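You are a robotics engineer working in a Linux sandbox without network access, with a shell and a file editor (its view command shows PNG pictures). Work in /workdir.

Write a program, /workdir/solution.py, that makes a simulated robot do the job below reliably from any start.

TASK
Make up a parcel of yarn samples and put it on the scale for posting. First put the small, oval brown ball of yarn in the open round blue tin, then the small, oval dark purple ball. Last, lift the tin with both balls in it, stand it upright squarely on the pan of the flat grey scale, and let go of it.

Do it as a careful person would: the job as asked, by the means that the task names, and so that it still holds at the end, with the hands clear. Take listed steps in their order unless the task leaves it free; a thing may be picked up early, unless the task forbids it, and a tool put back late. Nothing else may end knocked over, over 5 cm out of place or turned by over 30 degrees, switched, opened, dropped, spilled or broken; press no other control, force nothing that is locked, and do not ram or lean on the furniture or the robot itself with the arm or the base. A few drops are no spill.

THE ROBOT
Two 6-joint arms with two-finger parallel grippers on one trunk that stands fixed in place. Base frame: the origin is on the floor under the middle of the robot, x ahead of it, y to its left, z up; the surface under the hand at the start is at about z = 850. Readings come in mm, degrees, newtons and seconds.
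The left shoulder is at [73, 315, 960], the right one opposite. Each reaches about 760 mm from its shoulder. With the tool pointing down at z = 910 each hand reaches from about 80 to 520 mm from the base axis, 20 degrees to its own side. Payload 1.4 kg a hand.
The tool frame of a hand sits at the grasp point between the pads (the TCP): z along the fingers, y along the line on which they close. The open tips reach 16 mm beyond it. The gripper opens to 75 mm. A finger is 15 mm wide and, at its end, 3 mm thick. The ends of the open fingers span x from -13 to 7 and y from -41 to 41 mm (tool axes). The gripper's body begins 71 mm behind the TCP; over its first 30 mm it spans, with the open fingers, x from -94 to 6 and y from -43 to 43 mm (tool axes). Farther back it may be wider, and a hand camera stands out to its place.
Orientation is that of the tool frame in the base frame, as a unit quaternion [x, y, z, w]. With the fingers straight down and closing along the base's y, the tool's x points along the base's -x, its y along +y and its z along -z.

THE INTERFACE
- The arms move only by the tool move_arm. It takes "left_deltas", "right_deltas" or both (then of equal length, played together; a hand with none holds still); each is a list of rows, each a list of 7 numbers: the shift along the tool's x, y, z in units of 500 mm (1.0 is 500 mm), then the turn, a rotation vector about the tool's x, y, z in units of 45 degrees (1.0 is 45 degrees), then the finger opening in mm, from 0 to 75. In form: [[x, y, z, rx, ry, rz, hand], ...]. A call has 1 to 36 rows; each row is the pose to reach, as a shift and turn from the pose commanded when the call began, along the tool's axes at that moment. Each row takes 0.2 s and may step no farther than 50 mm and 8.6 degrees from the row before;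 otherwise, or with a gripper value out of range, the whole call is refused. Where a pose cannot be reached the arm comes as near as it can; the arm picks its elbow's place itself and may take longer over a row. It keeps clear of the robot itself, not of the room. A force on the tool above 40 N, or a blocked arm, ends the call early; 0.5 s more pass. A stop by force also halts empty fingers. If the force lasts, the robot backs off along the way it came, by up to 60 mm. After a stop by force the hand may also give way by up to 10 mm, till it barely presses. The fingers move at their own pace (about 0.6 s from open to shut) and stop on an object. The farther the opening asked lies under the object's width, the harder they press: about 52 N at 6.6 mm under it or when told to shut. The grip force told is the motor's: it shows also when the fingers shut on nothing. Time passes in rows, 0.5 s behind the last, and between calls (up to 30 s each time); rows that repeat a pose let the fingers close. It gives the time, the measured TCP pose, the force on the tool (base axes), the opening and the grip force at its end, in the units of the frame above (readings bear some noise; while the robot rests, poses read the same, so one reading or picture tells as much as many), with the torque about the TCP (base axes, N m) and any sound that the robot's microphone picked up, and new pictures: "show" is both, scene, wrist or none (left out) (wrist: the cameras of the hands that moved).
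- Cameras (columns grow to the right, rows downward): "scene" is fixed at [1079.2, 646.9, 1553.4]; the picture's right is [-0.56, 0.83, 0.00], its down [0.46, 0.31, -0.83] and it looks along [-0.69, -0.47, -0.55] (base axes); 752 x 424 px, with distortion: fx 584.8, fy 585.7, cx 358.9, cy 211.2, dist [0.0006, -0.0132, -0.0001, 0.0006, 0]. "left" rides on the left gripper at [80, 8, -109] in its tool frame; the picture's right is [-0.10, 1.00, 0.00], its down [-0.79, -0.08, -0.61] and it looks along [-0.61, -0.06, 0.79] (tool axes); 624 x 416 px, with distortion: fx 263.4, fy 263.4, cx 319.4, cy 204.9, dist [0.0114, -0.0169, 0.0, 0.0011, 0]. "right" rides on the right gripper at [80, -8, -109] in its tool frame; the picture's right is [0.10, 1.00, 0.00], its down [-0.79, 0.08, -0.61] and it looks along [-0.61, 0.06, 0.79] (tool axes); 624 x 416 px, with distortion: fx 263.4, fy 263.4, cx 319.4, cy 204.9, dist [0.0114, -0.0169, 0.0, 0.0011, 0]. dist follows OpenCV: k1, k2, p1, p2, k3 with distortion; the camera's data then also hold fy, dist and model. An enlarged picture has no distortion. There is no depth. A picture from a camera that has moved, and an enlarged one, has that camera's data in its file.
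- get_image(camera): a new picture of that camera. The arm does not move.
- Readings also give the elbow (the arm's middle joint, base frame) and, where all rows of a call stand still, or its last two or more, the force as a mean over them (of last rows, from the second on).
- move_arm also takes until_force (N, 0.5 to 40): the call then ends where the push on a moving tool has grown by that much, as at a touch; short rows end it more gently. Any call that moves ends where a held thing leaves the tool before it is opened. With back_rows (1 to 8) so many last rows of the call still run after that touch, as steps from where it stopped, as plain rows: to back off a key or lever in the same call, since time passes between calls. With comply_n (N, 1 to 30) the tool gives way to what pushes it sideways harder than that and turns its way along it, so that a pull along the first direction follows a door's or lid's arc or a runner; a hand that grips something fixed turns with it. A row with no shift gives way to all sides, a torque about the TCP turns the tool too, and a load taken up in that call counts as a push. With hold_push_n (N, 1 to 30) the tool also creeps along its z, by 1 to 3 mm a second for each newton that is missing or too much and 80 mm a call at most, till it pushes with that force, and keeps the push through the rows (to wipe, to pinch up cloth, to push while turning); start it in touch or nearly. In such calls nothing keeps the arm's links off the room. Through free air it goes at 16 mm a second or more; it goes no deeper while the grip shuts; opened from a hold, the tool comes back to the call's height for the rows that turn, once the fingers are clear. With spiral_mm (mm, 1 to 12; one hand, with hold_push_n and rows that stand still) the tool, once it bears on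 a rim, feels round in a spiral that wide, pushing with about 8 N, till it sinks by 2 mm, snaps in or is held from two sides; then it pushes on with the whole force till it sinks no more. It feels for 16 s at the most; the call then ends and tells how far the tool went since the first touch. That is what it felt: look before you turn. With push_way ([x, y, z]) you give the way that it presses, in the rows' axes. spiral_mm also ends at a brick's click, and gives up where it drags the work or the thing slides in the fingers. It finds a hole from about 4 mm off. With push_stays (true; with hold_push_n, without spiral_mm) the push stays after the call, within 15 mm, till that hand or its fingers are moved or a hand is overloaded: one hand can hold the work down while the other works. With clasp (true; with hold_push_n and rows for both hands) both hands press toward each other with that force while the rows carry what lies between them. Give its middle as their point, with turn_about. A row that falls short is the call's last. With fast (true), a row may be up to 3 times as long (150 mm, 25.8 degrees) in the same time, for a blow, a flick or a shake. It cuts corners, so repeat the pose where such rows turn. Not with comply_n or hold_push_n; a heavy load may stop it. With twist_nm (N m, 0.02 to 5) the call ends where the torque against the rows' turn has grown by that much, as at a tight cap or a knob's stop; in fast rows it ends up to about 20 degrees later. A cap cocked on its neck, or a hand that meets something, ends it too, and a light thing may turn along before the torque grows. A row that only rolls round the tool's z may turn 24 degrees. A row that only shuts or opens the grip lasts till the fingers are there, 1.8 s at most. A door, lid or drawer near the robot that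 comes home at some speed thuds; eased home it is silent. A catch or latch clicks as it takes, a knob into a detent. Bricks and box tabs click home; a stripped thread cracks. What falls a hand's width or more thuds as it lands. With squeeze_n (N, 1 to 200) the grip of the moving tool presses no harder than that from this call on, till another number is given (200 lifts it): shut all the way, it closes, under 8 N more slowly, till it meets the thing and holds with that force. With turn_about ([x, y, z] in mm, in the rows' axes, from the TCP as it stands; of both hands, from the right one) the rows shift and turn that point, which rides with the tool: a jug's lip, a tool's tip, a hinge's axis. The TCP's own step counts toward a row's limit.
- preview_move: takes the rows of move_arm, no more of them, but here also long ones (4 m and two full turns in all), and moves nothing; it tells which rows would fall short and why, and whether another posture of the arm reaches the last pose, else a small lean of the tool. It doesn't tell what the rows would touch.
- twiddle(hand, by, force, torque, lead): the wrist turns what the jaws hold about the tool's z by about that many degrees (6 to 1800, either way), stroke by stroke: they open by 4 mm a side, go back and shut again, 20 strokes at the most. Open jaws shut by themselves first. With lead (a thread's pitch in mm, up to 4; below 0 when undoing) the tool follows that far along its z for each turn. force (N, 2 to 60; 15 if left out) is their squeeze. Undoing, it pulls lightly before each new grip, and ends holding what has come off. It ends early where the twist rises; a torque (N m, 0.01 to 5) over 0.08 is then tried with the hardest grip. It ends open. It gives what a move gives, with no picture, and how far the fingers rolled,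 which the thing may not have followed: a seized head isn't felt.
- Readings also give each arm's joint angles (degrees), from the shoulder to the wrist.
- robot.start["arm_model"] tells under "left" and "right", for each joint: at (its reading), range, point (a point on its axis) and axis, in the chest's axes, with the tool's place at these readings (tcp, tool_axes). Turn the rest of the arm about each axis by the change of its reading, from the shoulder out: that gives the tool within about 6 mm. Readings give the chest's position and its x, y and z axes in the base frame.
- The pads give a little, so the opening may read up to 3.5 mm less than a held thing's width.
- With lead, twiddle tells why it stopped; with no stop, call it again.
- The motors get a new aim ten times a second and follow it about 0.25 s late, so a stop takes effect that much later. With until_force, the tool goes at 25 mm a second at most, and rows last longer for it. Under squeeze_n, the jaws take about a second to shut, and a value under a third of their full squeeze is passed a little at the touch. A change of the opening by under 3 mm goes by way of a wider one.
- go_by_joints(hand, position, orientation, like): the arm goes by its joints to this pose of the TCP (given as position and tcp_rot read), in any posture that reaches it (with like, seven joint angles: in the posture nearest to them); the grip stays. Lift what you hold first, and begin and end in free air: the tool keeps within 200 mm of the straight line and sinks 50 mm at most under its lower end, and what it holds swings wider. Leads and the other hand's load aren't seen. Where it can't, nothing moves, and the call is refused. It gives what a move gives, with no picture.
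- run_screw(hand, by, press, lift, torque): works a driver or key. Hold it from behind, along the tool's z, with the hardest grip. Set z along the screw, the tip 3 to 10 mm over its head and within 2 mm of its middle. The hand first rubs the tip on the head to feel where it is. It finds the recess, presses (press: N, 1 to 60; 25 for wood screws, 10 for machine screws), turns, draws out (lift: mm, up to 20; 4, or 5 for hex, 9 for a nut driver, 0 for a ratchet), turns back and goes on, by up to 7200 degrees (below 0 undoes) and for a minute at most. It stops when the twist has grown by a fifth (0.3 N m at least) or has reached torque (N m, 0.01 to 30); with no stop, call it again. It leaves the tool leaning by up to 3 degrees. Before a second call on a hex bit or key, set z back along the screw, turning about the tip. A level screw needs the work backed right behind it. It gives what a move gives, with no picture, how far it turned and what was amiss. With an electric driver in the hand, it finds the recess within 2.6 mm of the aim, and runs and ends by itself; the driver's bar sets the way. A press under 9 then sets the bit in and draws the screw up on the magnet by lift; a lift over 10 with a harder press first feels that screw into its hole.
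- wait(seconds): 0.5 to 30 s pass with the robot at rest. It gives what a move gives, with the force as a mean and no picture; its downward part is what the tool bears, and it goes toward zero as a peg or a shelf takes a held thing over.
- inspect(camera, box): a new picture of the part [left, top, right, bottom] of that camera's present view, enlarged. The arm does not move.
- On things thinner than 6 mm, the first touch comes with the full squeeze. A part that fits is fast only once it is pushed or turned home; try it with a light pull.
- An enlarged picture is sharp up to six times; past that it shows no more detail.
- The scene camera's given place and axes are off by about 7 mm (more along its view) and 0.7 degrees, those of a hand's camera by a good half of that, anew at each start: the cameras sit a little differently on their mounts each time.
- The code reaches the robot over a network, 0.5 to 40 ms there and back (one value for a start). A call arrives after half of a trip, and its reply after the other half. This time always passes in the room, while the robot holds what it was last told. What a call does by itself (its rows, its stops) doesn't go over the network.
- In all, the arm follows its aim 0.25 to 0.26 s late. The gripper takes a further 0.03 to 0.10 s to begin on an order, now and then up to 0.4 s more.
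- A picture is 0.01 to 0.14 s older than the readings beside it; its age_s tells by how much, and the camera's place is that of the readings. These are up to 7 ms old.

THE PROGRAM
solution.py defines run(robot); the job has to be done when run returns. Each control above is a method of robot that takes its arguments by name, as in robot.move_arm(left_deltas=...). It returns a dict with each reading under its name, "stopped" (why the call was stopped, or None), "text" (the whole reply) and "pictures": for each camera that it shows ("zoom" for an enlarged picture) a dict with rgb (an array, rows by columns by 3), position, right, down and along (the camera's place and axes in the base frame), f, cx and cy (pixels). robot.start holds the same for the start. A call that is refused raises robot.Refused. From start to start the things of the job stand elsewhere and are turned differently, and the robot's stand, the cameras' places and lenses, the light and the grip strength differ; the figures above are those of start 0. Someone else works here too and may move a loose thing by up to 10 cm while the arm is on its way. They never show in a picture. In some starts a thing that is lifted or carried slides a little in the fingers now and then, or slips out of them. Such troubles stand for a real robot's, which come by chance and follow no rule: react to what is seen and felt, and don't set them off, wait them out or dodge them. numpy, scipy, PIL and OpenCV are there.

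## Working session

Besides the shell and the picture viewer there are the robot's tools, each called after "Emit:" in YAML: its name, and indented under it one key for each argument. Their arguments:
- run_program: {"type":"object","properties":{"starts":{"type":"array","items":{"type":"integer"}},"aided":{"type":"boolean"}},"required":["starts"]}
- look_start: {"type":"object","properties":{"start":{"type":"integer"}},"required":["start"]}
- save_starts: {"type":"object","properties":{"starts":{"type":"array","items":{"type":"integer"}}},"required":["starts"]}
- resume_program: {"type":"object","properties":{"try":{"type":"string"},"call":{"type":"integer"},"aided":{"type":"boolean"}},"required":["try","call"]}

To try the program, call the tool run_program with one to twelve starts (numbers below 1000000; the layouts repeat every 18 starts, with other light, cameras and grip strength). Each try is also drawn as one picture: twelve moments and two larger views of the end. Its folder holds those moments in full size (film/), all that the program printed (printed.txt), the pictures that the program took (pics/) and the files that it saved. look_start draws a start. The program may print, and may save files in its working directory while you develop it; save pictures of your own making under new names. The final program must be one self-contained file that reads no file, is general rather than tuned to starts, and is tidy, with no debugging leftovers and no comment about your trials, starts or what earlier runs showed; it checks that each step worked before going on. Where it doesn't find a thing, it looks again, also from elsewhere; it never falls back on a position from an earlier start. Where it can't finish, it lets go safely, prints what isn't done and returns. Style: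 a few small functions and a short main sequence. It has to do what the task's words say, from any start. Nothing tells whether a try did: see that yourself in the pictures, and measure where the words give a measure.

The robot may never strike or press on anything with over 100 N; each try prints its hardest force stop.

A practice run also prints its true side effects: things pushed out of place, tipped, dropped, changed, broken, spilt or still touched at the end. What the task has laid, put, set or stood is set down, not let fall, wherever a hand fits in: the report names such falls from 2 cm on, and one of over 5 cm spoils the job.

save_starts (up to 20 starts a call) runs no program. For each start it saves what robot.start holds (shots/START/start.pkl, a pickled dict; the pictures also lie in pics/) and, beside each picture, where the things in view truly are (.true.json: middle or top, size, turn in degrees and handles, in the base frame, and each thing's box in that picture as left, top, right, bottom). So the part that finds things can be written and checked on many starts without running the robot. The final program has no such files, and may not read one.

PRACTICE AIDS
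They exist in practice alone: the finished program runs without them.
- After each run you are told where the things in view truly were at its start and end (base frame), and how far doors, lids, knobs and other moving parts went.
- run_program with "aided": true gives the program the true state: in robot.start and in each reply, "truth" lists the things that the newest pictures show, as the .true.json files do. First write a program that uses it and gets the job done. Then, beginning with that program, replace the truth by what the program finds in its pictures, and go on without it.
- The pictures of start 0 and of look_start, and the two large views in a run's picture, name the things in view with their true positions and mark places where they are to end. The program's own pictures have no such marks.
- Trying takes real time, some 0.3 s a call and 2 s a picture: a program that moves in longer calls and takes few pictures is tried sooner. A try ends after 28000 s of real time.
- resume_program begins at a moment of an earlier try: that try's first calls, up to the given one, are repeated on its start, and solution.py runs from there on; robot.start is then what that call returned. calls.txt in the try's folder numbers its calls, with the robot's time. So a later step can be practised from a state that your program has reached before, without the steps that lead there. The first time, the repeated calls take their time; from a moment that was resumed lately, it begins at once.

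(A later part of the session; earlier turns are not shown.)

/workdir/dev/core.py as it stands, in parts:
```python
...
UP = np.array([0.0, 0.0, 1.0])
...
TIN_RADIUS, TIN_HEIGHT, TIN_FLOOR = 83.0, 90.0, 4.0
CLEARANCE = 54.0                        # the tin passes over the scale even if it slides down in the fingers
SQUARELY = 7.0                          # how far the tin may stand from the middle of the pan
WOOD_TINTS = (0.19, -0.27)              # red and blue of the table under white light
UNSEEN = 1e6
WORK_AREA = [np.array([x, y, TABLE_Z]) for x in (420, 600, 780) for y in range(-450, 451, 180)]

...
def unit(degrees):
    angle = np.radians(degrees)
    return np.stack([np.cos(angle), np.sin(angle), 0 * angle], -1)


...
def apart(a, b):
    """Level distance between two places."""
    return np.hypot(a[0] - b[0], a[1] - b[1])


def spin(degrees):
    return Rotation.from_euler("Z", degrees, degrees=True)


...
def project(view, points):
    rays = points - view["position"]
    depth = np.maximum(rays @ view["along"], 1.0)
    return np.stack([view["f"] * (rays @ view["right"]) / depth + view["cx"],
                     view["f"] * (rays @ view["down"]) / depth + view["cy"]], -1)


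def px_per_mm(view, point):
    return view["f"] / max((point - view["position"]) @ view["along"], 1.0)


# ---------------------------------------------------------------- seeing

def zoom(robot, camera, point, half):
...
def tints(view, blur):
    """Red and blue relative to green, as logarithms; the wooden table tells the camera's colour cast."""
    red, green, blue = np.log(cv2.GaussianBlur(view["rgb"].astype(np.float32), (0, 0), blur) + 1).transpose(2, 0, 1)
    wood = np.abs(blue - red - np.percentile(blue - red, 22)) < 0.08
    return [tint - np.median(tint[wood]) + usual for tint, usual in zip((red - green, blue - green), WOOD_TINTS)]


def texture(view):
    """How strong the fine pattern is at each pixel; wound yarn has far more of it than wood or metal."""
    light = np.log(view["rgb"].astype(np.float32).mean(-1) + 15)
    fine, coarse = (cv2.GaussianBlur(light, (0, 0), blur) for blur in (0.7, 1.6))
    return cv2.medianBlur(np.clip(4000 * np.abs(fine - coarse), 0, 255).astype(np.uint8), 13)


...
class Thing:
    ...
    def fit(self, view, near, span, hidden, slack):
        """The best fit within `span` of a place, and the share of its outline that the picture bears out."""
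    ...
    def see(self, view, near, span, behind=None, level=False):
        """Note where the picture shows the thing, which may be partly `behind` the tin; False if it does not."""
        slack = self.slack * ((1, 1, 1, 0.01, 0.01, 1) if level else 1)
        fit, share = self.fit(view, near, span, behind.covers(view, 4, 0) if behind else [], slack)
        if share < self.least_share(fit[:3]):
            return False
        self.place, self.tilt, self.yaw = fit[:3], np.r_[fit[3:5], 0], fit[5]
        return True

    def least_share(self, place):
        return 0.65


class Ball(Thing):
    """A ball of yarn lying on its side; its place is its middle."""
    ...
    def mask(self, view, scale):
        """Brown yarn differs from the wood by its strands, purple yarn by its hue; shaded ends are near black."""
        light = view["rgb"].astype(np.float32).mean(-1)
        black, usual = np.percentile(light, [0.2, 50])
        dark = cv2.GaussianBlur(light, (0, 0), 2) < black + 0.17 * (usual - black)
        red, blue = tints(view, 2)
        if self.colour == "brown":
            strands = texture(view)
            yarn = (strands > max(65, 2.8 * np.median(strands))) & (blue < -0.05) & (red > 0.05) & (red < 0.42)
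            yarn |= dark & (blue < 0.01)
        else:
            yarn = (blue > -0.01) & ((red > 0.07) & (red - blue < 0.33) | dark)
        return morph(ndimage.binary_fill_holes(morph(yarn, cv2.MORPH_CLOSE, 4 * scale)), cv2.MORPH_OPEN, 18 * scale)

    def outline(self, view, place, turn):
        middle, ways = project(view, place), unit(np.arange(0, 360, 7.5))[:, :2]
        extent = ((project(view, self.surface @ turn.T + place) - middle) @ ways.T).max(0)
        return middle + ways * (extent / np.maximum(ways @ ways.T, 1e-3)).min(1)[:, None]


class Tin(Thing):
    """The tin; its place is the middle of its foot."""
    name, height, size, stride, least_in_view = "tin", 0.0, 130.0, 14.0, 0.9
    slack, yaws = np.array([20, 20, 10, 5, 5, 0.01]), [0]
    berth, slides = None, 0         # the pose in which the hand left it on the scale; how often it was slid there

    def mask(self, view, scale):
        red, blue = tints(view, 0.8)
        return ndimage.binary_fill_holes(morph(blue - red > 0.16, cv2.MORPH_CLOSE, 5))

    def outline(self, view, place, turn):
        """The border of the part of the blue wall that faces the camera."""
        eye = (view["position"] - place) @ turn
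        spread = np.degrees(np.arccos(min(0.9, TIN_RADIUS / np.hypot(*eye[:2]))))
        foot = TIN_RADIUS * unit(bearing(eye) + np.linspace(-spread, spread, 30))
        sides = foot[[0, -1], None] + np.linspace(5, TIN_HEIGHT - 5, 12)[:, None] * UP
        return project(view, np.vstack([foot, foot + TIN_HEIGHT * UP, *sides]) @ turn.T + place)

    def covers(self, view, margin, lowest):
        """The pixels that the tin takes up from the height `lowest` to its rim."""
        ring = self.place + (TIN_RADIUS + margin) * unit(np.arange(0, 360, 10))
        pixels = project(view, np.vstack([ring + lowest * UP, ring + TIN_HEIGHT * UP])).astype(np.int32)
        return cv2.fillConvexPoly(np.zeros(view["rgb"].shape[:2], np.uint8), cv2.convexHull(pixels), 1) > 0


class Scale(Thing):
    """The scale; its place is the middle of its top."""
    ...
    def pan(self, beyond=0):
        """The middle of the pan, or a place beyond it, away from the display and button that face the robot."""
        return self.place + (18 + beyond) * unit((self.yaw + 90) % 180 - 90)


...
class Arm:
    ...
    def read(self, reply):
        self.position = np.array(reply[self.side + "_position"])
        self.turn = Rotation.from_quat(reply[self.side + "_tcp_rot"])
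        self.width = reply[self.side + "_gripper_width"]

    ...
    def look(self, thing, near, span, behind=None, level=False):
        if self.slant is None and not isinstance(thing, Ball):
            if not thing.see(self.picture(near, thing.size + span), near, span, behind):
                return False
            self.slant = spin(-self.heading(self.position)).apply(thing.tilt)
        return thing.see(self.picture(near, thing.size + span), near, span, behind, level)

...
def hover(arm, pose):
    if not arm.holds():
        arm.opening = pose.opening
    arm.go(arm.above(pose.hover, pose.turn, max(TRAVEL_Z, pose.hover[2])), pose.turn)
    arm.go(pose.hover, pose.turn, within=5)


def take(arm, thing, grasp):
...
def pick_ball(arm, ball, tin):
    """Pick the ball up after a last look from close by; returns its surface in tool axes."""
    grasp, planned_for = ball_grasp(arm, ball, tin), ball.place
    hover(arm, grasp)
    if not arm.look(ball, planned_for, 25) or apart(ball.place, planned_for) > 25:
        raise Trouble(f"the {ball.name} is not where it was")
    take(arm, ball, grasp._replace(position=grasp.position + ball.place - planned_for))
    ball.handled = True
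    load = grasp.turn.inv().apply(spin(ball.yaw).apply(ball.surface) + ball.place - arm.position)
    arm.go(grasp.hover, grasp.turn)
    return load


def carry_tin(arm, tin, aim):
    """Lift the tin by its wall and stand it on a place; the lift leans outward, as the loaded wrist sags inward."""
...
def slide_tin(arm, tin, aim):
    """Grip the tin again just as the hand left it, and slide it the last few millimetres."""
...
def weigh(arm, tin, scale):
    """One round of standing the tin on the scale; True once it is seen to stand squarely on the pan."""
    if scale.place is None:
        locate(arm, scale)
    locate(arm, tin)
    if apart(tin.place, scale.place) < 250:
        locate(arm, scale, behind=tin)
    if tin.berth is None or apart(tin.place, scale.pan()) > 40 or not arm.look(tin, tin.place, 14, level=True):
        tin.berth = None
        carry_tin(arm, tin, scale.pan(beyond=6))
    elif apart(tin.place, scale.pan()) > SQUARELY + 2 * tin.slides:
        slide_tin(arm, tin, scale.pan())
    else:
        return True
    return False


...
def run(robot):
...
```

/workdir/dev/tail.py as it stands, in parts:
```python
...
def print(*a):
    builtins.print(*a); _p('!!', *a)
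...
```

Emit:
run_program:
  starts: [37,38,39,40,41,42,43,45]
  aided: true

```text
start 37: the program ran to its end; ended at 40 s after 43 calls; force stops 0; side effects: none; picture: runs/012_start37/film.png
truly, at the start (base frame, mm): walnut yarn ball middle [485.0, 100.0, 869.0], turned -90.0 degrees; sample tin middle [468.0, -48.0, 895.0], turned 159.0 degrees; damson yarn ball middle [603.0, 100.0, 869.0], turned -90.0 degrees; yarn scale pan top [558.0, -350.0, 868.0], turned -90.0 degrees; yarn scale tare button middle [454.0, -405.0, 869.0], slid to -0.0 (shut 0.0, open 2.0); yarn scale middle [540.0, -350.0, 859.0], turned -90.0 degrees; rust yarn cop middle [635.0, 525.0, 876.0], turned 83.0 degrees; lint roller middle [702.0, -549.0, 876.0], turned 0.0 degrees; maroon yarn cop middle [799.0, 327.0, 873.0], turned -6.0 degrees; navy yarn ball middle [706.0, 26.0, 873.0], turned -173.0 degrees; lint roller drum middle [758.0, -549.0, 876.0], turned to -0.0 degrees (shut 0.0, open 360.0)
truly, at the end (base frame, mm): walnut yarn ball middle [485.0, 100.0, 869.0], turned -90.0 degrees; sample tin middle [468.0, -48.0, 895.0], turned 159.0 degrees; damson yarn ball middle [603.0, 100.0, 869.0], turned -90.0 degrees; yarn scale pan top [558.0, -350.0, 868.0], turned -90.0 degrees; yarn scale tare button middle [454.0, -405.0, 869.0], slid to -0.0 (shut 0.0, open 2.0); wad of wool waste middle [395.0, -705.0, 857.0], turned 10.0 degrees; wad of wool waste middle [450.0, -735.0, 857.0], turned -40.0 degrees; yarn scale middle [540.0, -350.0, 859.0], turned -90.0 degrees; wad of wool waste middle [510.0, -715.0, 857.0], turned -90.0 degrees; navy yarn ball middle [706.0, 26.0, 873.0], turned -173.0 degrees
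truly, parts that move: yarn scale tare button slides from 0 (shut) to 2 (open) mm: -0 at the start, -0 to -0 on the way, -0 at the end; lint roller drum turns from 0 (shut) to 360 (open) degrees: -0 at the start, -0 to -0 on the way, -0 at the end

start 38: the program ran to its end; ended at 40 s after 43 calls; force stops 0; side effects: none; picture: runs/012_start38/film.png
truly, at the start (base frame, mm): walnut yarn ball middle [485.0, 200.0, 869.0], turned -90.0 degrees; sample tin middle [468.0, -29.0, 895.0], turned 96.0 degrees; damson yarn ball middle [603.0, 200.0, 869.0], turned -90.0 degrees; yarn scale pan top [558.0, -250.0, 868.0], turned -90.0 degrees; yarn scale tare button middle [454.0, -305.0, 869.0], slid to -0.0 (shut 0.0, open 2.0); yarn scale middle [540.0, -250.0, 859.0], turned -90.0 degrees; lint roller middle [702.0, -449.0, 876.0], turned 0.0 degrees; wad of wool waste middle [510.0, -615.0, 857.0], turned -90.0 degrees; wad of wool waste middle [450.0, -635.0, 857.0], turned -40.0 degrees; navy yarn ball middle [706.0, 126.0, 873.0], turned -173.0 degrees; lint roller drum middle [758.0, -449.0, 876.0], turned to -0.0 degrees (shut 0.0, open 360.0); rust yarn cop middle [635.0, 625.0, 876.0], turned 83.0 degrees; maroon yarn cop middle [799.0, 427.0, 873.0], turned -6.0 degrees
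truly, at the end (base frame, mm): walnut yarn ball middle [485.0, 200.0, 869.0], turned -90.0 degrees; sample tin middle [468.0, -29.0, 895.0], turned 96.0 degrees; damson yarn ball middle [603.0, 200.0, 869.0], turned -90.0 degrees; yarn scale pan top [558.0, -250.0, 868.0], turned -90.0 degrees; wad of wool waste middle [395.0, -605.0, 857.0], turned 10.0 degrees; wad of wool waste middle [450.0, -635.0, 857.0], turned -40.0 degrees; yarn scale tare button middle [454.0, -305.0, 869.0], slid to -0.0 (shut 0.0, open 2.0); wad of wool waste middle [510.0, -615.0, 857.0], turned -90.0 degrees; navy yarn ball middle [706.0, 126.0, 873.0], turned -173.0 degrees; yarn scale middle [540.0, -250.0, 859.0], turned -90.0 degrees
truly, parts that move: yarn scale tare button slides from 0 (shut) to 2 (open) mm: -0 at the start, -0 to -0 on the way, -0 at the end; lint roller drum turns from 0 (shut) to 360 (open) degrees: -0 at the start, -0 to -0 on the way, -0 at the end

start 39: the program ran to its end; ended at 42 s after 43 calls; force stops 0; side effects: none; picture: runs/012_start39/film.png
truly, at the start (base frame, mm): walnut yarn ball middle [585.0, 200.0, 869.0], turned -90.0 degrees; sample tin middle [509.0, 58.0, 895.0], turned 0.0 degrees; damson yarn ball middle [703.0, 200.0, 869.0], turned -90.0 degrees; yarn scale pan top [658.0, -250.0, 868.0], turned -90.0 degrees; yarn scale tare button middle [554.0, -305.0, 869.0], slid to -0.0 (shut 0.0, open 2.0); yarn scale middle [640.0, -250.0, 859.0], turned -90.0 degrees; wad of wool waste middle [495.0, -605.0, 857.0], turned 10.0 degrees; wad of wool waste middle [550.0, -635.0, 857.0], turned -40.0 degrees; wad of wool waste middle [610.0, -615.0, 857.0], turned -90.0 degrees; lint roller middle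 [802.0, -449.0, 876.0], turned 0.0 degrees; navy yarn ball middle [806.0, 126.0, 873.0], turned -173.0 degrees
truly, at the end (base frame, mm): walnut yarn ball middle [585.0, 200.0, 869.0], turned -90.0 degrees; sample tin middle [509.0, 58.0, 895.0], turned 0.0 degrees; damson yarn ball middle [703.0, 200.0, 869.0], turned -90.0 degrees; yarn scale pan top [658.0, -250.0, 868.0], turned -90.0 degrees; wad of wool waste middle [495.0, -605.0, 857.0], turned 10.0 degrees; wad of wool waste middle [550.0, -635.0, 857.0], turned -40.0 degrees; yarn scale tare button middle [554.0, -305.0, 869.0], slid to -0.0 (shut 0.0, open 2.0)
truly, parts that move: yarn scale tare button slides from 0 (shut) to 2 (open) mm: -0 at the start, -0 to -0 on the way, -0 at the end

start 40: the program ran to its end; ended at 40 s after 43 calls; force stops 0; side effects: sample tin was dragged, not carried; picture: runs/012_start40/film.png
truly, at the start (base frame, mm): walnut yarn ball middle [485.0, 200.0, 869.0], turned -90.0 degrees; sample tin middle [510.0, 37.0, 895.0], turned 159.0 degrees; damson yarn ball middle [603.0, 200.0, 869.0], turned -90.0 degrees; yarn scale pan top [558.0, -250.0, 868.0], turned -90.0 degrees; yarn scale tare button middle [454.0, -305.0, 869.0], slid to -0.0 (shut 0.0, open 2.0); yarn scale middle [540.0, -250.0, 859.0], turned -90.0 degrees; lint roller middle [702.0, -449.0, 876.0], turned 0.0 degrees; wad of wool waste middle [395.0, -605.0, 857.0], turned 10.0 degrees; wad of wool waste middle [510.0, -615.0, 857.0], turned -90.0 degrees; wad of wool waste middle [450.0, -635.0, 857.0], turned -40.0 degrees; navy yarn ball middle [706.0, 126.0, 873.0], turned -173.0 degrees; lint roller drum middle [758.0, -449.0, 876.0], turned to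 -0.0 degrees (shut 0.0, open 360.0); rust yarn cop middle [635.0, 625.0, 876.0], turned 83.0 degrees; maroon yarn cop middle [799.0, 427.0, 873.0], turned -6.0 degrees
truly, at the end (base frame, mm): walnut yarn ball middle [485.0, 200.0, 869.0], turned -90.0 degrees; sample tin middle [434.0, 80.0, 895.0], turned 160.0 degrees; damson yarn ball middle [603.0, 200.0, 869.0], turned -90.0 degrees; yarn scale pan top [558.0, -250.0, 868.0], turned -90.0 degrees; wad of wool waste middle [395.0, -605.0, 857.0], turned 10.0 degrees; wad of wool waste middle [450.0, -635.0, 857.0], turned -40.0 degrees; yarn scale tare button middle [454.0, -305.0, 869.0], slid to -0.0 (shut 0.0, open 2.0); wad of wool waste middle [510.0, -615.0, 857.0], turned -90.0 degrees; navy yarn ball middle [706.0, 126.0, 873.0], turned -173.0 degrees
truly, parts that move: yarn scale tare button slides from 0 (shut) to 2 (open) mm: -0 at the start, -0 to -0 on the way, -0 at the end; lint roller drum turns from 0 (shut) to 360 (open) degrees: -0 at the start, -0 to -0 on the way, -0 at the end

start 41: the program ran to its end; ended at 40 s after 43 calls; force stops 0; side effects: sample tin was dragged, not carried; picture: runs/012_start41/film.png
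truly, at the start (base frame, mm): walnut yarn ball middle [485.0, 200.0, 869.0], turned -90.0 degrees; sample tin middle [543.0, 42.0, 895.0], turned 54.0 degrees; damson yarn ball middle [603.0, 200.0, 869.0], turned -90.0 degrees; yarn scale pan top [558.0, -250.0, 868.0], turned -90.0 degrees; yarn scale tare button middle [454.0, -305.0, 869.0], slid to -0.0 (shut 0.0, open 2.0); yarn scale middle [540.0, -250.0, 859.0], turned -90.0 degrees; lint roller middle [702.0, -449.0, 876.0], turned 0.0 degrees; wad of wool waste middle [395.0, -605.0, 857.0], turned 10.0 degrees; wad of wool waste middle [450.0, -635.0, 857.0], turned -40.0 degrees; navy yarn ball middle [706.0, 126.0, 873.0], turned -173.0 degrees; lint roller drum middle [758.0, -449.0, 876.0], turned to -0.0 degrees (shut 0.0, open 360.0); rust yarn cop middle [635.0, 625.0, 876.0], turned 83.0 degrees; maroon yarn cop middle [799.0, 427.0, 873.0], turned -6.0 degrees
truly, at the end (base frame, mm): walnut yarn ball middle [485.0, 200.0, 869.0], turned -90.0 degrees; sample tin middle [555.0, -36.0, 895.0], turned 54.0 degrees; damson yarn ball middle [603.0, 200.0, 869.0], turned -90.0 degrees; yarn scale pan top [558.0, -250.0, 868.0], turned -90.0 degrees; wad of wool waste middle [395.0, -605.0, 857.0], turned 10.0 degrees; wad of wool waste middle [450.0, -635.0, 857.0], turned -40.0 degrees; yarn scale tare button middle [454.0, -305.0, 869.0], slid to -0.0 (shut 0.0, open 2.0); navy yarn ball middle [706.0, 126.0, 873.0], turned -173.0 degrees; yarn scale middle [540.0, -250.0, 859.0], turned -90.0 degrees
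truly, parts that move: yarn scale tare button slides from 0 (shut) to 2 (open) mm: -0 at the start, -0 to -0 on the way, -0 at the end; lint roller drum turns from 0 (shut) to 360 (open) degrees: -0 at the start, -0 to -0 on the way, -0 at the end

start 42: the program ran to its end; ended at 42 s after 43 calls; force stops 0; side effects: none; picture: runs/012_start42/film.png
truly, at the start (base frame, mm): walnut yarn ball middle [535.0, 250.0, 869.0], turned -90.0 degrees; sample tin middle [476.0, 29.0, 895.0], turned 160.0 degrees; damson yarn ball middle [653.0, 250.0, 869.0], turned -90.0 degrees; yarn scale pan top [608.0, -200.0, 868.0], turned -90.0 degrees; yarn scale tare button middle [504.0, -255.0, 869.0], slid to -0.0 (shut 0.0, open 2.0); yarn scale middle [590.0, -200.0, 859.0], turned -90.0 degrees; wad of wool waste middle [500.0, -585.0, 857.0], turned -40.0 degrees; wad of wool waste middle [560.0, -565.0, 857.0], turned -90.0 degrees; lint roller middle [752.0, -399.0, 876.0], turned 0.0 degrees; navy yarn ball middle [756.0, 176.0, 873.0], turned -173.0 degrees; lint roller drum middle [808.0, -399.0, 876.0], turned to -0.0 degrees (shut 0.0, open 360.0)
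truly, at the end (base frame, mm): walnut yarn ball middle [535.0, 250.0, 869.0], turned -90.0 degrees; sample tin middle [476.0, 29.0, 895.0], turned 160.0 degrees; damson yarn ball middle [653.0, 250.0, 869.0], turned -90.0 degrees; yarn scale pan top [608.0, -200.0, 868.0], turned -90.0 degrees; wad of wool waste middle [445.0, -555.0, 857.0], turned 10.0 degrees; wad of wool waste middle [500.0, -585.0, 857.0], turned -40.0 degrees; wad of wool waste middle [560.0, -565.0, 857.0], turned -90.0 degrees; yarn scale tare button middle [504.0, -255.0, 869.0], slid to -0.0 (shut 0.0, open 2.0)
truly, parts that move: yarn scale tare button slides from 0 (shut) to 2 (open) mm: -0 at the start, -0 to -0 on the way, -0 at the end; lint roller drum turns from 0 (shut) to 360 (open) degrees: -0 at the start, -0 to -0 on the way, -0 at the end

start 43: the program ran to its end; ended at 39 s after 43 calls; force stops 0; side effects: none; picture: runs/012_start43/film.png
truly, at the start (base frame, mm): walnut yarn ball middle [435.0, 200.0, 869.0], turned -90.0 degrees; sample tin middle [480.0, -15.0, 895.0], turned -93.0 degrees; damson yarn ball middle [553.0, 200.0, 869.0], turned -90.0 degrees; yarn scale pan top [508.0, -250.0, 868.0], turned -90.0 degrees; yarn scale tare button middle [404.0, -305.0, 869.0], slid to -0.0 (shut 0.0, open 2.0); yarn scale middle [490.0, -250.0, 859.0], turned -90.0 degrees; wad of wool waste middle [345.0, -605.0, 857.0], turned 10.0 degrees; navy yarn ball middle [656.0, 126.0, 873.0], turned -173.0 degrees; lint roller middle [652.0, -449.0, 876.0], turned 0.0 degrees; wad of wool waste middle [400.0, -635.0, 857.0], turned -40.0 degrees; wad of wool waste middle [460.0, -615.0, 857.0], turned -90.0 degrees; rust yarn cop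 middle [585.0, 625.0, 876.0], turned 83.0 degrees; maroon yarn cop middle [749.0, 427.0, 873.0], turned -6.0 degrees; shaggy cream yarn cop middle [795.0, 198.0, 885.0], turned 74.0 degrees; silver marl yarn cop middle [788.0, 140.0, 914.0], turned 83.0 degrees; denim heather yarn cop middle [755.0, 85.0, 875.0], turned -70.0 degrees
truly, at the end (base frame, mm): walnut yarn ball middle [435.0, 200.0, 869.0], turned -90.0 degrees; sample tin middle [480.0, -15.0, 895.0], turned -93.0 degrees; damson yarn ball middle [553.0, 200.0, 869.0], turned -90.0 degrees; yarn scale pan top [508.0, -250.0, 868.0], turned -90.0 degrees; wad of wool waste middle [345.0, -605.0, 857.0], turned 10.0 degrees; wad of wool waste middle [400.0, -635.0, 857.0], turned -40.0 degrees; yarn scale tare button middle [404.0, -305.0, 869.0], slid to -0.0 (shut 0.0, open 2.0); wad of wool waste middle [460.0, -615.0, 857.0], turned -90.0 degrees; navy yarn ball middle [656.0, 126.0, 873.0], turned -173.0 degrees; yarn scale middle [490.0, -250.0, 859.0], turned -90.0 degrees; lint roller middle [652.0, -449.0, 876.0], turned 0.0 degrees; empty paper tube middle [550.0, -740.0, 864.0], turned 90.0 degrees
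truly, parts that move: yarn scale tare button slides from 0 (shut) to 2 (open) mm: -0 at the start, -0 to -0 on the way, -0 at the end; lint roller drum turns from 0 (shut) to 360 (open) degrees: -0 at the start, -0 to -0 on the way, -0 at the end

start 45: the program ran to its end; ended at 42 s after 43 calls; force stops 0; side effects: none; picture: runs/012_start45/film.png
truly, at the start (base frame, mm): walnut yarn ball middle [435.0, 150.0, 869.0], turned -90.0 degrees; sample tin middle [500.0, -64.0, 895.0], turned -80.0 degrees; damson yarn ball middle [553.0, 150.0, 869.0], turned -90.0 degrees; yarn scale pan top [508.0, -300.0, 868.0], turned -90.0 degrees; yarn scale tare button middle [404.0, -355.0, 869.0], slid to -0.0 (shut 0.0, open 2.0); yarn scale middle [490.0, -300.0, 859.0], turned -90.0 degrees; rust yarn cop middle [585.0, 575.0, 876.0], turned 83.0 degrees; navy yarn ball middle [656.0, 76.0, 873.0], turned -173.0 degrees; maroon yarn cop middle [749.0, 377.0, 873.0], turned -6.0 degrees; lint roller middle [652.0, -499.0, 876.0], turned 0.0 degrees; shaggy cream yarn cop middle [795.0, 148.0, 885.0], turned 74.0 degrees; cornflower blue yarn cop middle [829.0, 225.0, 869.0], turned -87.0 degrees; silver marl yarn cop middle [788.0, 90.0, 914.0], turned 83.0 degrees; lint roller drum middle [708.0, -499.0, 876.0], turned to -0.0 degrees (shut 0.0, open 360.0); denim heather yarn cop middle [755.0, 35.0, 875.0], turned -70.0 degrees
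truly, at the end (base frame, mm): walnut yarn ball middle [435.0, 150.0, 869.0], turned -90.0 degrees; sample tin middle [500.0, -64.0, 895.0], turned -80.0 degrees; damson yarn ball middle [553.0, 150.0, 869.0], turned -90.0 degrees; yarn scale pan top [508.0, -300.0, 868.0], turned -90.0 degrees; wad of wool waste middle [345.0, -655.0, 857.0], turned 10.0 degrees; yarn scale tare button middle [404.0, -355.0, 869.0], slid to -0.0 (shut 0.0, open 2.0); wad of wool waste middle [400.0, -685.0, 857.0], turned -40.0 degrees; wad of wool waste middle [460.0, -665.0, 857.0], turned -90.0 degrees; yarn scale middle [490.0, -300.0, 859.0], turned -90.0 degrees; navy yarn ball middle [656.0, 76.0, 873.0], turned -173.0 degrees; lint roller middle [652.0, -499.0, 876.0], turned 0.0 degrees
truly, parts that move: yarn scale tare button slides from 0 (shut) to 2 (open) mm: -0 at the start, -0 to -0 on the way, -0 at the end; lint roller drum turns from 0 (shut) to 360 (open) degrees: -0 at the start, -0 to -0 on the way, -0 at the end
```

```bash
cd /workdir && cat dev/core.py dev/tail.py > solution.py; grep -h TRUTH runs/012_start4[01]/full.txt; cat > dev/t_feat.py <<'EOF'
import sys,pickle,glob,re,time; sys.path.insert(0,'dev')
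from core import *
from multiprocessing import Pool
np.set_printoptions(suppress=True,precision=0,linewidth=200)
TH={'brown ball':Ball('brown',90,21,.3),'purple ball':Ball('purple',67,20.3,.4),'tin':Tin(),'scale':Scale()}
N={'brown ball': 'walnut yarn ball', 'purple ball': 'damson yarn ball', 'tin': 'sample tin', 'scale': 'yarn scale'}
def feats(th,v,near,q):
    sc=px_per_mm(v,near); m=th.mask(v,sc); o=th.outline(v,q[:3],Rotation.from_euler('XYZ',q[3:],degrees=True).as_matrix())
    hull=cv2.fillConvexPoly(np.zeros(m.shape,np.uint8),cv2.convexHull(np.clip(o,-5000,5000).astype(np.int32)),1)>0
    if hull.sum()<10: return 0,1,0,0,0
    d=ndimage.distance_transform_edt(~hull)/px_per_mm(v,q[:3]); ring=(d>5)&(d<15); r,b=tints(v,2)
    return m[hull].mean(),m[ring].mean(),np.median(r[hull]),np.median(b[hull]),np.median(texture(v)[hull])
def job(run):
    log=pickle.load(open(run+'/log2.pkl','rb')); out=[]
    for i,e in enumerate(log):
        if e['tag']=='sweep': todo=[(n,np.r_[e['near'][:2],850+TH[n].height],100 if e['cam']=='scene' else 90) for n in TH if 'ball' in n or e['cam']!='scene']
        else: todo=[(f['name'],f['near'],f['span']) for f in e.get('fits',[]) if 'ball' in f['name']]
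        for n,near,span in todo:
            th=TH[n]; T=e['truth'].get(N[n])
            q,sh=th.fit(e['view'],near,span,[],th.slack)
            out.append(dict(run=run[5:],i=i,cam=e['cam'],tag=e['tag'],n=n,sh=sh,err=apart(q,T['centre']) if T else 999,q=q,near=near,span=span,ft=feats(th,e['view'],near,q)))
    return out
runs=sorted(r for g in sys.argv[2:] for r in glob.glob('runs/'+g))
R=sum(Pool(2).map(job,runs,1),[]); pickle.dump(R,open(sys.argv[1],'wb'))
EOF
time python dev/t_feat.py /tmp/F.pkl '012*' '011*' '010*'
```

```text
      TRUTH sample tin [510,37,895] -> [434,80,895] 160.0 0
      TRUTH sample tin [543,42,895] -> [552,-19,895] 54.0 0
      TRUTH sample tin [552,-19,895] -> [555,-36,895] 54.0 0
real	4m53.528s
user	9m23.525s
sys	0m16.939s
```

```bash
cd /workdir && cat > dev/t_feat2.py <<'EOF'
import pickle,sys,numpy as np
np.set_printoptions(suppress=True,precision=2,linewidth=200)
R=pickle.load(open(sys.argv[1],'rb'))
for n in ('brown ball','purple ball','tin','scale'):
  for sc in (False,True):
    a=[r for r in R if r['n']==n and (r['cam']=='scene')==sc]
    if not a: continue
    t=[r for r in a if r['err']<(45 if sc else 35) and (r['tag']!='sweep')]; f=[r for r in a if r['err']>50]
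    print('==',n,'scene' if sc else 'hand',len(t),len(f))
    s=lambda r:f"{r['run']}#{r['i']} {r['sh']:.2f} {np.array(r['ft'])} at {r['q'][:2].round()}"
    for r in sorted(t,key=lambda r:r['sh'])[:4]: print('  T',s(r))
    if t: F=np.array([r['ft'] for r in t]); print('  T min',F.min(0),'max',F.max(0))
    for r in sorted(f,key=lambda r:-r['sh'])[:(5 if sc else 8) if 'ball' in n else 3]: print('  F',s(r))
EOF
python dev/t_feat2.py /tmp/F.pkl
```

```text
== brown ball hand 47 78
  T 010_start20#4 0.73 [  0.97   0.11   0.2   -0.23 131.  ] at [488. 196.]
  T 011_start26#6 0.77 [ 0.83  0.    0.19 -0.23 83.  ] at [478. 256.]
  T 011_start36#6 0.79 [ 0.85  0.    0.19 -0.23 81.  ] at [480. 299.]
  T 010_start16#4 0.85 [  0.97   0.12   0.18  -0.22 128.  ] at [572. 198.]
  T min [ 0.83  0.    0.16 -0.24 81.  ] max [  0.99   0.12   0.2   -0.2  237.  ]
  F 012_start45#18 0.81 [ 0.93  0.2   0.15 -0.13 39.  ] at [882. 274.]
  F 011_start37#19 0.79 [  0.04   0.63   0.5   -0.   106.  ] at [861. 217.]
  F 011_start37#29 0.79 [ 0.04  0.72  0.51 -0.   99.  ] at [876. 267.]
  F 012_start37#17 0.79 [ 0.03  0.75  0.49 -0.01 84.  ] at [892. 263.]
  F 012_start38#18 0.79 [ 0.75  0.    0.06 -0.1  74.  ] at [773. 237.]
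  F 012_start39#18 0.79 [ 0.93  0.17  0.06 -0.08 51.  ] at [818. 236.]
  F 011_start37#15 0.77 [  0.07   0.68   0.5   -0.   103.  ] at [850. 231.]
  F 011_start37#21 0.77 [  0.04   0.62   0.5   -0.   104.  ] at [866. 217.]
== brown ball scene 30 131
  T 011_start29#3 0.33 [ 0.01  0.28  0.18 -0.26 17.  ] at [427. 208.]
  T 010_start22#3 0.48 [  0.77   0.22   0.2   -0.24 135.  ] at [445. 208.]
  T 011_start31#4 0.60 [ 0.57  0.    0.16 -0.16 87.  ] at [498. 212.]
  T 011_start31#5 0.60 [ 0.58  0.    0.16 -0.17 88.  ] at [498. 214.]
  T min [ 0.01  0.    0.16 -0.26 17.  ] max [  1.     0.28   0.22  -0.15 196.  ]
  F 011_start31#15 0.83 [ 0.94  0.18  0.03 -0.04 12.  ] at [ 295. -220.]
  F 012_start37#12 0.75 [  0.71   0.     0.06  -0.11 236.  ] at [763. 170.]
  F 011_start37#13 0.73 [  0.71   0.     0.06  -0.11 231.  ] at [761. 170.]
  F 012_start45#12 0.67 [  0.94   0.31   0.07  -0.07 255.  ] at [869.  47.]
  F 011_start31#11 0.65 [  0.83   0.23   0.05  -0.09 197.  ] at [890.  63.]
== purple ball hand 46 63
  T 010_start5#13 0.90 [  0.9    0.     0.24   0.15 208.  ] at [603. 195.]
  T 010_start11#13 0.94 [  0.9    0.     0.24   0.14 145.  ] at [558. 250.]
  T 011_start11#13 0.94 [  0.9    0.     0.24   0.14 144.  ] at [556. 250.]
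  T 010_start11#14 1.00 [  0.97   0.     0.24   0.12 197.  ] at [558. 253.]
  T min [  0.9    0.     0.21   0.11 103.  ] max [  0.99   0.     0.26   0.19 228.  ]
  F 012_start39#16 0.88 [ 0.95  0.12  0.25  0.04 29.  ] at [857. 411.]
  F 012_start39#17 0.79 [ 0.91  0.16  0.17  0.05 25.  ] at [849. 337.]
  F 012_start41#16 0.77 [ 0.83  0.11  0.23  0.02 42.  ] at [825. 392.]
  F 012_start41#17 0.62 [ 0.77  0.11  0.16  0.01 36.  ] at [807. 389.]
  F 012_start38#16 0.56 [ 0.71  0.09  0.15  0.06 33.  ] at [783. 383.]
  F 012_start43#16 0.52 [ 0.49  0.07  0.33  0.03 49.  ] at [709. 327.]
  F 012_start43#15 0.50 [ 0.77  0.19  0.29  0.06 36.  ] at [705. 349.]
  F 012_start38#17 0.48 [ 0.66  0.18  0.15  0.06 28.  ] at [779. 382.]
== purple ball scene 24 138
  T 011_start31#32 0.35 [ 0.6   0.17  0.22  0.14 79.  ] at [597. 208.]
  T 011_start25#10 0.81 [  0.97   0.     0.27   0.19 117.  ] at [547. 200.]
  T 010_start11#12 1.00 [  0.98   0.     0.25   0.17 121.  ] at [558. 267.]
  T 010_start12#16 1.00 [  0.96   0.     0.24   0.18 110.  ] at [595. 197.]
  T min [ 0.6   0.    0.22  0.14 79.  ] max [  0.99   0.17   0.28   0.21 170.  ]
  F 010_start6#13 0.27 [ 0.01  0.22  0.17 -0.23 20.  ] at [662. 198.]
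  F 011_start6#17 0.27 [ 0.01  0.22  0.17 -0.23 20.  ] at [666. 198.]
  F 012_start37#8 0.27 [ 0.    0.22  0.2  -0.28 20.  ] at [619. 179.]
  F 012_start42#7 0.27 [ 0.01  0.23  0.17 -0.23 17.  ] at [665. 184.]
  F 012_start42#12 0.27 [ 0.01  0.22  0.17 -0.23 17.  ] at [667. 184.]
== tin hand 0 82
  F 012_start41#19 0.31 [ 0.16  0.14  0.17 -0.24 25.  ] at [681.  88.]
  F 012_start41#20 0.29 [ 0.12  0.18  0.18 -0.25 24.  ] at [679.  78.]
  F 012_start45#20 0.28 [ 0.16  0.26  0.17 -0.24 25.  ] at [654.  -1.]
== scale hand 0 88
  F 012_start45#18 0.61 [  0.54   0.51   0.05  -0.09 156.  ] at [816. 185.]
  F 012_start38#18 0.59 [  0.41   0.48   0.04  -0.05 142.  ] at [887. 233.]
  F 012_start40#18 0.59 [  0.7    0.48   0.05  -0.08 173.  ] at [922. 253.]
```

```bash
cd /workdir && python - <<'EOF'
s=open('dev/core.py').read()
def rep(a,b):
    global s
    assert s.count(a)==1,(s.count(a),a)
    s=s.replace(a,b)
rep('''        if share < self.least_share(fit[:3]):
            return False
        self.place, self.tilt, self.yaw = fit[:3], np.r_[fit[3:5], 0], fit[5]
        return True

    def least_share(self, place):
        return 0.65
''','''        if not self.convinces(view, fit, share):
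            return False
        self.place, self.tilt, self.yaw = fit[:3], np.r_[fit[3:5], 0], fit[5]
        return True
''')
rep('''    def least_share(self, place):
        """Other pale things can pass for a corner of the scale, so a new place needs more proof than the known one."""
        return 0.5 if self.place is not None and apart(place, self.place) < 15 else 0.75
''','''    def convinces(self, view, fit, share):
        """Other pale things can pass for a corner of the scale, so a new place needs more proof than the known one."""
        return share > (0.5 if self.place is not None and apart(fit, self.place) < 15 else 0.75)
''')
rep('''    def covers(self, view, margin, lowest):
        """The pixels that the tin takes up from the height `lowest` to its rim."""
        ring = self.place + (TIN_RADIUS + margin) * unit(np.arange(0, 360, 10))
        pixels = project(view, np.vstack([ring + lowest * UP, ring + TIN_HEIGHT * UP])).astype(np.int32)
        return cv2.fillConvexPoly(np.zeros(view["rgb"].shape[:2], np.uint8), cv2.convexHull(pixels), 1) > 0
''','''    def convinces(self, view, fit, share):
        return share > 0.6

    def covers(self, view, margin, lowest):
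        """The pixels that the tin takes up from the height `lowest` to its rim."""
        ring = self.place + (TIN_RADIUS + margin) * unit(np.arange(0, 360, 10))
        return silhouette(view, np.vstack([ring + lowest * UP, ring + TIN_HEIGHT * UP]))
''')
rep('''# ---------------------------------------------------------------- seeing
''','''def silhouette(view, points):
    """The pixels that a convex body with these points takes up."""
    hull = cv2.convexHull(project(view, points).astype(np.int32))
    return cv2.fillConvexPoly(np.zeros(view["rgb"].shape[:2], np.uint8), hull, 1) > 0


# ---------------------------------------------------------------- seeing
''')
rep('''        return middle + ways * (extent / np.maximum(ways @ ways.T, 1e-3)).min(1)[:, None]
''','''        return middle + ways * (extent / np.maximum(ways @ ways.T, 1e-3)).min(1)[:, None]

    def convinces(self, view, fit, share):
        """Other yarn and its shadows can have a ball's outline, so the inside must have its tints and strands."""
        inside = silhouette(view, spin(fit[5]).apply(self.surface) + fit[:3])
        return (share > 0.55 and np.median(texture(view)[inside]) > 55
                and apart([np.median(tint[inside]) for tint in tints(view, 2)], YARN_TINTS[self.colour]) < 0.09)
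''')
rep('''UNSEEN = 1e6
''','''YARN_TINTS = {"brown": (0.19, -0.22), "purple": (0.24, 0.15)}
UNSEEN = 1e6
''')
rep('SQUARELY = 7.0 ','SQUARELY = 6.0 ')
rep('''    if tin.berth is None or apart(tin.place, scale.pan()) > 40 or not arm.look(tin, tin.place, 14, level=True):
        tin.berth = None
        carry_tin(arm, tin, scale.pan(beyond=6))
    elif apart(tin.place, scale.pan()) > SQUARELY + 2 * tin.slides:
        slide_tin(arm, tin, scale.pan())
    else:
        return True
    return False
''','''    if tin.berth is None or apart(tin.place, scale.pan()) > 40:
        carry_tin(arm, tin, scale.pan(beyond=6))
        return False
    arm.look(tin, tin.place, 14, level=True)        # from where the scale was measured, so that the errors cancel
    if apart(tin.place, scale.pan()) < SQUARELY + tin.slides:
        return True
    slide_tin(arm, tin, scale.pan())
    return False
''')
rep('''    hover(arm, grasp)
    take(arm, tin, grasp)
    for pose''','''    tin.berth = None
    hover(arm, grasp)
    take(arm, tin, grasp)
    for pose''')
open('dev/core.py','w').write(s)
EOF
cat > dev/t_feat3.py <<'EOF'
import pickle,sys,numpy as np
sys.path.insert(0,'dev')
from core import *
np.set_printoptions(suppress=True,precision=2,linewidth=200)
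R=pickle.load(open(sys.argv[1],'rb'))
for n in ('brown ball','purple ball'):
    a=[r for r in R if r['n']==n]
    for r in a: r['d']=apart(r['ft'][2:4],YARN_TINTS[n.split()[0]])
    s=lambda r:f"{r['run']}#{r['i']} {r['cam']} {r['tag']} {r['sh']:.2f} d{r['d']:.3f} {np.array(r['ft'])} at {r['q'][:2].round()} err {r['err']:.0f}"
    print('==',n)
    for r in sorted((r for r in a if r['err']>40 and r['d']<.11 and r['ft'][4]>40),key=lambda r:-r['sh'])[:8]: print('  F',s(r))
    t=[r for r in a if r['err']<40 and r['sh']>.55]
    for r in sorted(t,key=lambda r:-r['d'])[:4]+sorted(t,key=lambda r:r['ft'][4])[:4]: print('  T',s(r))
    for r in sorted((r for r in t if r['cam']!='scene'),key=lambda r:-r['err'])[:4]: print('  E',s(r))
EOF
python dev/t_feat3.py /tmp/F.pkl
```

```text
== brown ball
  F 012_start41#7 scene sweep 0.62 d0.106 [  0.6    0.     0.09  -0.17 124.  ] at [706. 200.] err 221
  F 012_start37#25 left sweep 0.60 d0.018 [  0.97   0.29   0.19  -0.24 128.  ] at [538.  73.] err 59
  F 012_start39#20 left sweep 0.56 d0.081 [ 0.57  0.11  0.12 -0.18 68.  ] at [905.  21.] err 367
  F 012_start41#15 left sweep 0.56 d0.034 [ 0.69  0.03  0.16 -0.21 68.  ] at [658. 518.] err 362
  F 012_start41#9 scene sweep 0.50 d0.040 [ 0.53  0.    0.15 -0.2  94.  ] at [625. 512.] err 342
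  F 010_start22#3 scene brown ball100 0.48 d0.019 [  0.77   0.22   0.2   -0.24 135.  ] at [445. 208.] err 41
  F 012_start39#24 left sweep 0.48 d0.051 [  0.72   0.14   0.14  -0.21 102.  ] at [323. 298.] err 279
  F 012_start41#14 scene sweep 0.48 d0.102 [ 0.91  0.33  0.15 -0.13 76.  ] at [835. 359.] err 384
  T 011_start31#6 scene brown ball100 0.60 d0.075 [ 0.55  0.    0.16 -0.15 81.  ] at [500. 210.] err 18
  T 011_start31#4 scene brown ball100 0.60 d0.062 [ 0.57  0.    0.16 -0.16 87.  ] at [498. 212.] err 18
  T 011_start31#5 scene brown ball100 0.60 d0.060 [ 0.58  0.    0.16 -0.17 88.  ] at [498. 214.] err 19
  T 012_start43#2 scene sweep 0.88 d0.058 [  0.99   0.     0.22  -0.27 162.  ] at [435. 201.] err 1
  T 012_start38#24 left sweep 0.73 d0.024 [ 0.88  0.04  0.18 -0.2  79.  ] at [486. 197.] err 3
  T 011_start31#6 scene brown ball100 0.60 d0.075 [ 0.55  0.    0.16 -0.15 81.  ] at [500. 210.] err 18
  T 011_start36#6 left brown ball90 0.79 d0.014 [ 0.85  0.    0.19 -0.23 81.  ] at [480. 299.] err 5
  T 011_start24#5 left brown ball90 0.98 d0.005 [ 0.95  0.    0.19 -0.22 82.  ] at [531. 247.] err 5
  E 012_start42#24 left sweep 0.69 d0.052 [ 0.95  0.2   0.17 -0.17 82.  ] at [573. 247.] err 38
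  E 012_start37#22 left sweep 0.74 d0.021 [  0.84   0.     0.19  -0.24 193.  ] at [518.  91.] err 34
  E 012_start45#22 left sweep 0.69 d0.027 [  0.81   0.     0.2   -0.25 156.  ] at [461. 137.] err 29
  E 012_start40#24 left sweep 0.75 d0.038 [  0.98   0.15   0.16  -0.2  116.  ] at [509. 194.] err 25
== purple ball
  T 010_start20#12 scene purple ball100 1.00 d0.072 [  0.96   0.     0.28   0.21 147.  ] at [604. 199.] err 2
  T 012_start39#13 scene sweep 1.00 d0.063 [  0.97   0.     0.27   0.21 202.  ] at [702. 189.] err 11
  T 012_start39#12 scene sweep 1.00 d0.061 [  0.97   0.     0.27   0.2  211.  ] at [702. 190.] err 11
  T 012_start39#7 scene sweep 0.65 d0.061 [  0.96   0.     0.26   0.21 230.  ] at [701. 189.] err 11
  T 012_start42#13 scene sweep 1.00 d0.013 [ 0.96  0.    0.25  0.15 80.  ] at [661. 240.] err 13
  T 012_start42#8 scene sweep 1.00 d0.014 [ 0.96  0.    0.25  0.16 81.  ] at [661. 240.] err 13
  T 012_start38#23 left sweep 1.00 d0.016 [ 0.97  0.    0.22  0.15 88.  ] at [609. 198.] err 6
  T 012_start43#24 left sweep 1.00 d0.048 [ 0.91  0.    0.19  0.15 88.  ] at [536. 189.] err 20
  E 012_start42#23 left sweep 1.00 d0.029 [  0.97   0.     0.22   0.13 109.  ] at [683. 250.] err 30
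  E 012_start42#18 left sweep 1.00 d0.004 [  0.99   0.     0.24   0.15 167.  ] at [682. 245.] err 29
  E 012_start42#17 left sweep 1.00 d0.013 [  0.98   0.     0.23   0.14 150.  ] at [681. 247.] err 28
  E 012_start37#20 left sweep 0.90 d0.034 [  0.99   0.     0.26   0.18 211.  ] at [625.  83.] err 28
```

```bash
cd /workdir && sed -i 's/return (share > 0.55 and np.median(texture/return (share > 0.6 and np.median(texture/' dev/core.py && cat > dev/t_floor.py <<'EOF'
import sys,pickle,glob,re,time; sys.path.insert(0,'dev')
import core
from core import *
from multiprocessing import Pool
src=open('dev/core.py').read()
V={}
for fl,k in ((65,2.8),(50,2.8),(40,2.5)):
    ns={}; exec(src.replace('max(65, 2.8 *',f'max({fl}, {k} *'),ns); V[fl]=ns['Ball']('brown',90,21,.3)
def job(run):
    log=pickle.load(open(run+'/log2.pkl','rb'))[:14]; out=[]
    for i,e in enumerate(log):
        for f in e.get('fits',[]):
            T=e['truth'].get('walnut yarn ball')
            if f['name']!='brown ball' or e['cam']=='scene' or apart(f['pose'],T['centre'])>35: continue
            v=e['view']; tx=texture(v); ins=silhouette(v,spin(f['pose'][5]).apply(V[65].surface)+f['pose'][:3])
            if np.median(tx[ins])>125: continue
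            vb={**v,'rgb':cv2.GaussianBlur(v['rgb'],(0,0),1.0)}; tb=texture(vb)
            r=[b.fit(w,f['near'],f['span'],[],b.slack) for w in (v,vb) for b in V.values()]
            out.append(f"{run[5:]}#{i} span{f['span']} tex {np.median(tx[ins]):.0f}/{np.median(tx):.0f} blurred {np.median(tb[ins]):.0f}/{np.median(tb):.0f} "+' '.join(f"{s:.2f}({apart(q,f['pose']):.0f})" for q,s in r))
    return out
runs=sorted(r for g in sys.argv[1:] for r in glob.glob('runs/'+g))
print(*sum(Pool(2).map(job,runs,1),[]),sep='\n')
EOF
python dev/t_floor.py '007*' '010*' '011*'
```

```text
007_start21#6 span90 tex 106/19 blurred 58/16 1.00(3) 0.96(8) 0.85(8) 0.29(14) 0.54(8) 0.90(5)
007_start23#6 span90 tex 82/15 blurred 47/12 0.79(3) 0.94(7) 0.92(9) 0.23(17) 0.25(28) 0.90(8)
007_start23#7 span25 tex 114/11 blurred 69/7 0.96(4) 1.00(9) 1.00(11) 0.48(6) 0.94(6) 1.00(6)
007_start28#4 span90 tex 98/18 blurred 51/15 0.98(4) 0.67(4) 0.65(7) 0.21(8) 0.38(32) 0.83(5)
007_start34#6 span90 tex 117/26 blurred 65/21 0.98(2) 0.98(2) 0.96(4) 0.54(3) 0.56(2) 0.92(2)
010_start12#8 span90 tex 94/21 blurred 47/17 0.94(0) 0.98(4) 0.94(6) 0.23(12) 0.23(44) 0.48(14)
010_start12#9 span25 tex 125/14 blurred 70/11 1.00(0) 1.00(2) 0.96(4) 0.44(25) 0.88(1) 0.98(2)
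010_start14#5 span90 tex 94/17 blurred 55/14 1.00(2) 0.88(2) 0.75(2) 0.23(17) 0.62(6) 0.79(2)
010_start22#5 span90 tex 120/16 blurred 63/13 0.96(2) 0.79(1) 0.60(5) 0.21(28) 0.77(9) 0.81(2)
010_start4#4 span90 tex 96/15 blurred 57/13 0.96(1) 0.90(4) 0.58(69) 0.27(20) 0.73(7) 0.75(2)
010_start5#4 span90 tex 124/16 blurred 66/14 0.92(0) 0.81(2) 0.58(4) 0.33(13) 0.92(3) 0.81(1)
010_start6#6 span90 tex 108/17 blurred 62/14 0.96(0) 0.85(1) 0.62(3) 0.27(19) 0.83(8) 0.83(1)
011_start24#5 span90 tex 82/18 blurred 49/15 0.98(0) 0.58(2) 0.62(4) 0.23(26) 0.23(37) 0.88(5)
011_start24#6 span25 tex 123/11 blurred 71/8 1.00(0) 1.00(2) 1.00(4) 0.50(5) 0.79(5) 0.96(1)
011_start25#4 span90 tex 108/21 blurred 61/18 1.00(0) 0.94(1) 0.90(1) 0.25(18) 0.69(1) 0.90(2)
011_start26#6 span90 tex 83/21 blurred 54/18 0.77(0) 0.96(1) 0.98(4) 0.23(2) 0.56(3) 0.77(2)
011_start26#7 span25 tex 121/14 blurred 75/12 0.98(0) 0.98(2) 0.96(3) 0.62(4) 0.94(3) 0.96(0)
011_start33#6 span90 tex 106/19 blurred 59/16 1.00(0) 0.92(7) 0.85(5) 0.25(26) 0.60(2) 0.83(4)
011_start35#6 span90 tex 108/16 blurred 63/13 0.96(0) 0.92(4) 0.60(46) 0.23(27) 0.77(2) 0.88(2)
011_start36#6 span90 tex 81/18 blurred 50/16 0.79(0) 0.94(1) 0.90(3) 0.23(13) 0.42(11) 0.83(4)
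011_start36#7 span25 tex 111/13 blurred 67/10 0.98(0) 1.00(4) 1.00(6) 0.50(6) 0.94(4) 0.98(3)
011_start6#6 span90 tex 103/15 blurred 58/13 0.96(0) 0.77(2) 0.71(2) 0.27(18) 0.79(4) 0.81(1)
```

```bash
cd /workdir && sed -i 's/((65,2.8),(50,2.8),(40,2.5))/((65,2.8),(61,2.8),(57,2.8))/; s/GaussianBlur(v\[.rgb.\],(0,0),1.0)/GaussianBlur(v["rgb"],(0,0),0.5)/' dev/t_floor.py && python dev/t_floor.py '007*' '010*' '011*' | grep span90
```

```text
007_start21#6 span90 tex 106/19 blurred 90/19 1.00(3) 0.98(4) 0.96(7) 0.90(3) 0.94(2) 0.96(3)
007_start23#6 span90 tex 82/15 blurred 71/14 0.79(3) 0.94(4) 0.98(5) 0.71(4) 0.75(2) 0.73(4)
007_start28#4 span90 tex 98/18 blurred 81/18 0.98(4) 0.98(6) 0.98(7) 0.92(0) 0.94(2) 0.96(6)
007_start34#6 span90 tex 117/26 blurred 100/25 0.98(2) 0.98(2) 0.98(2) 0.98(1) 0.98(1) 0.98(1)
010_start12#8 span90 tex 94/21 blurred 78/20 0.94(0) 0.98(1) 0.98(4) 0.75(6) 0.90(3) 0.92(2)
010_start14#5 span90 tex 94/17 blurred 81/16 1.00(2) 1.00(4) 0.94(1) 0.79(4) 0.85(3) 0.94(1)
010_start22#5 span90 tex 120/16 blurred 100/15 0.96(2) 0.94(2) 0.94(2) 0.96(2) 1.00(2) 0.94(2)
010_start4#4 span90 tex 96/15 blurred 82/15 0.96(1) 0.96(4) 0.96(2) 0.94(3) 0.98(1) 0.96(1)
010_start5#4 span90 tex 124/16 blurred 105/16 0.92(0) 0.92(1) 0.83(1) 0.94(1) 0.92(1) 0.88(0)
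010_start6#6 span90 tex 108/17 blurred 92/16 0.96(0) 0.96(1) 0.94(2) 0.98(3) 0.98(1) 0.96(1)
011_start24#5 span90 tex 82/18 blurred 71/17 0.98(0) 0.90(1) 0.90(3) 0.69(1) 0.92(3) 0.85(3)
011_start25#4 span90 tex 108/21 blurred 92/20 1.00(0) 1.00(1) 0.94(1) 0.98(3) 0.98(2) 0.98(0)
011_start26#6 span90 tex 83/21 blurred 75/21 0.77(0) 0.94(1) 0.96(1) 0.71(1) 0.75(1) 0.77(3)
011_start33#6 span90 tex 106/19 blurred 91/19 1.00(0) 1.00(1) 0.94(5) 0.75(1) 0.83(1) 0.96(1)
011_start35#6 span90 tex 108/16 blurred 94/15 0.96(0) 0.96(2) 0.92(2) 0.98(0) 0.94(0) 0.92(1)
011_start36#6 span90 tex 81/18 blurred 72/18 0.79(0) 0.94(5) 0.94(4) 0.67(4) 0.79(0) 0.81(3)
011_start6#6 span90 tex 103/15 blurred 89/15 0.96(0) 0.94(1) 0.94(2) 0.88(3) 0.98(1) 0.98(1)
```

```bash
cd /workdir && sed -i 's/strands > max(65, 2.8/strands > max(60, 2.8/; s/np.median(texture(view)\[inside\]) > 55/np.median(texture(view)[inside]) > 52/' dev/core.py && cat dev/core.py dev/tail.py > solution.py && python -c "import solution" && awk 'length>120' dev/core.py; grep -n "max(60\|> 52" dev/core.py
```

```text
171:            yarn = (strands > max(60, 2.8 * np.median(strands))) & (blue < -0.05) & (red > 0.05) & (red < 0.42)
185:        return (share > 0.6 and np.median(texture(view)[inside]) > 52
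```

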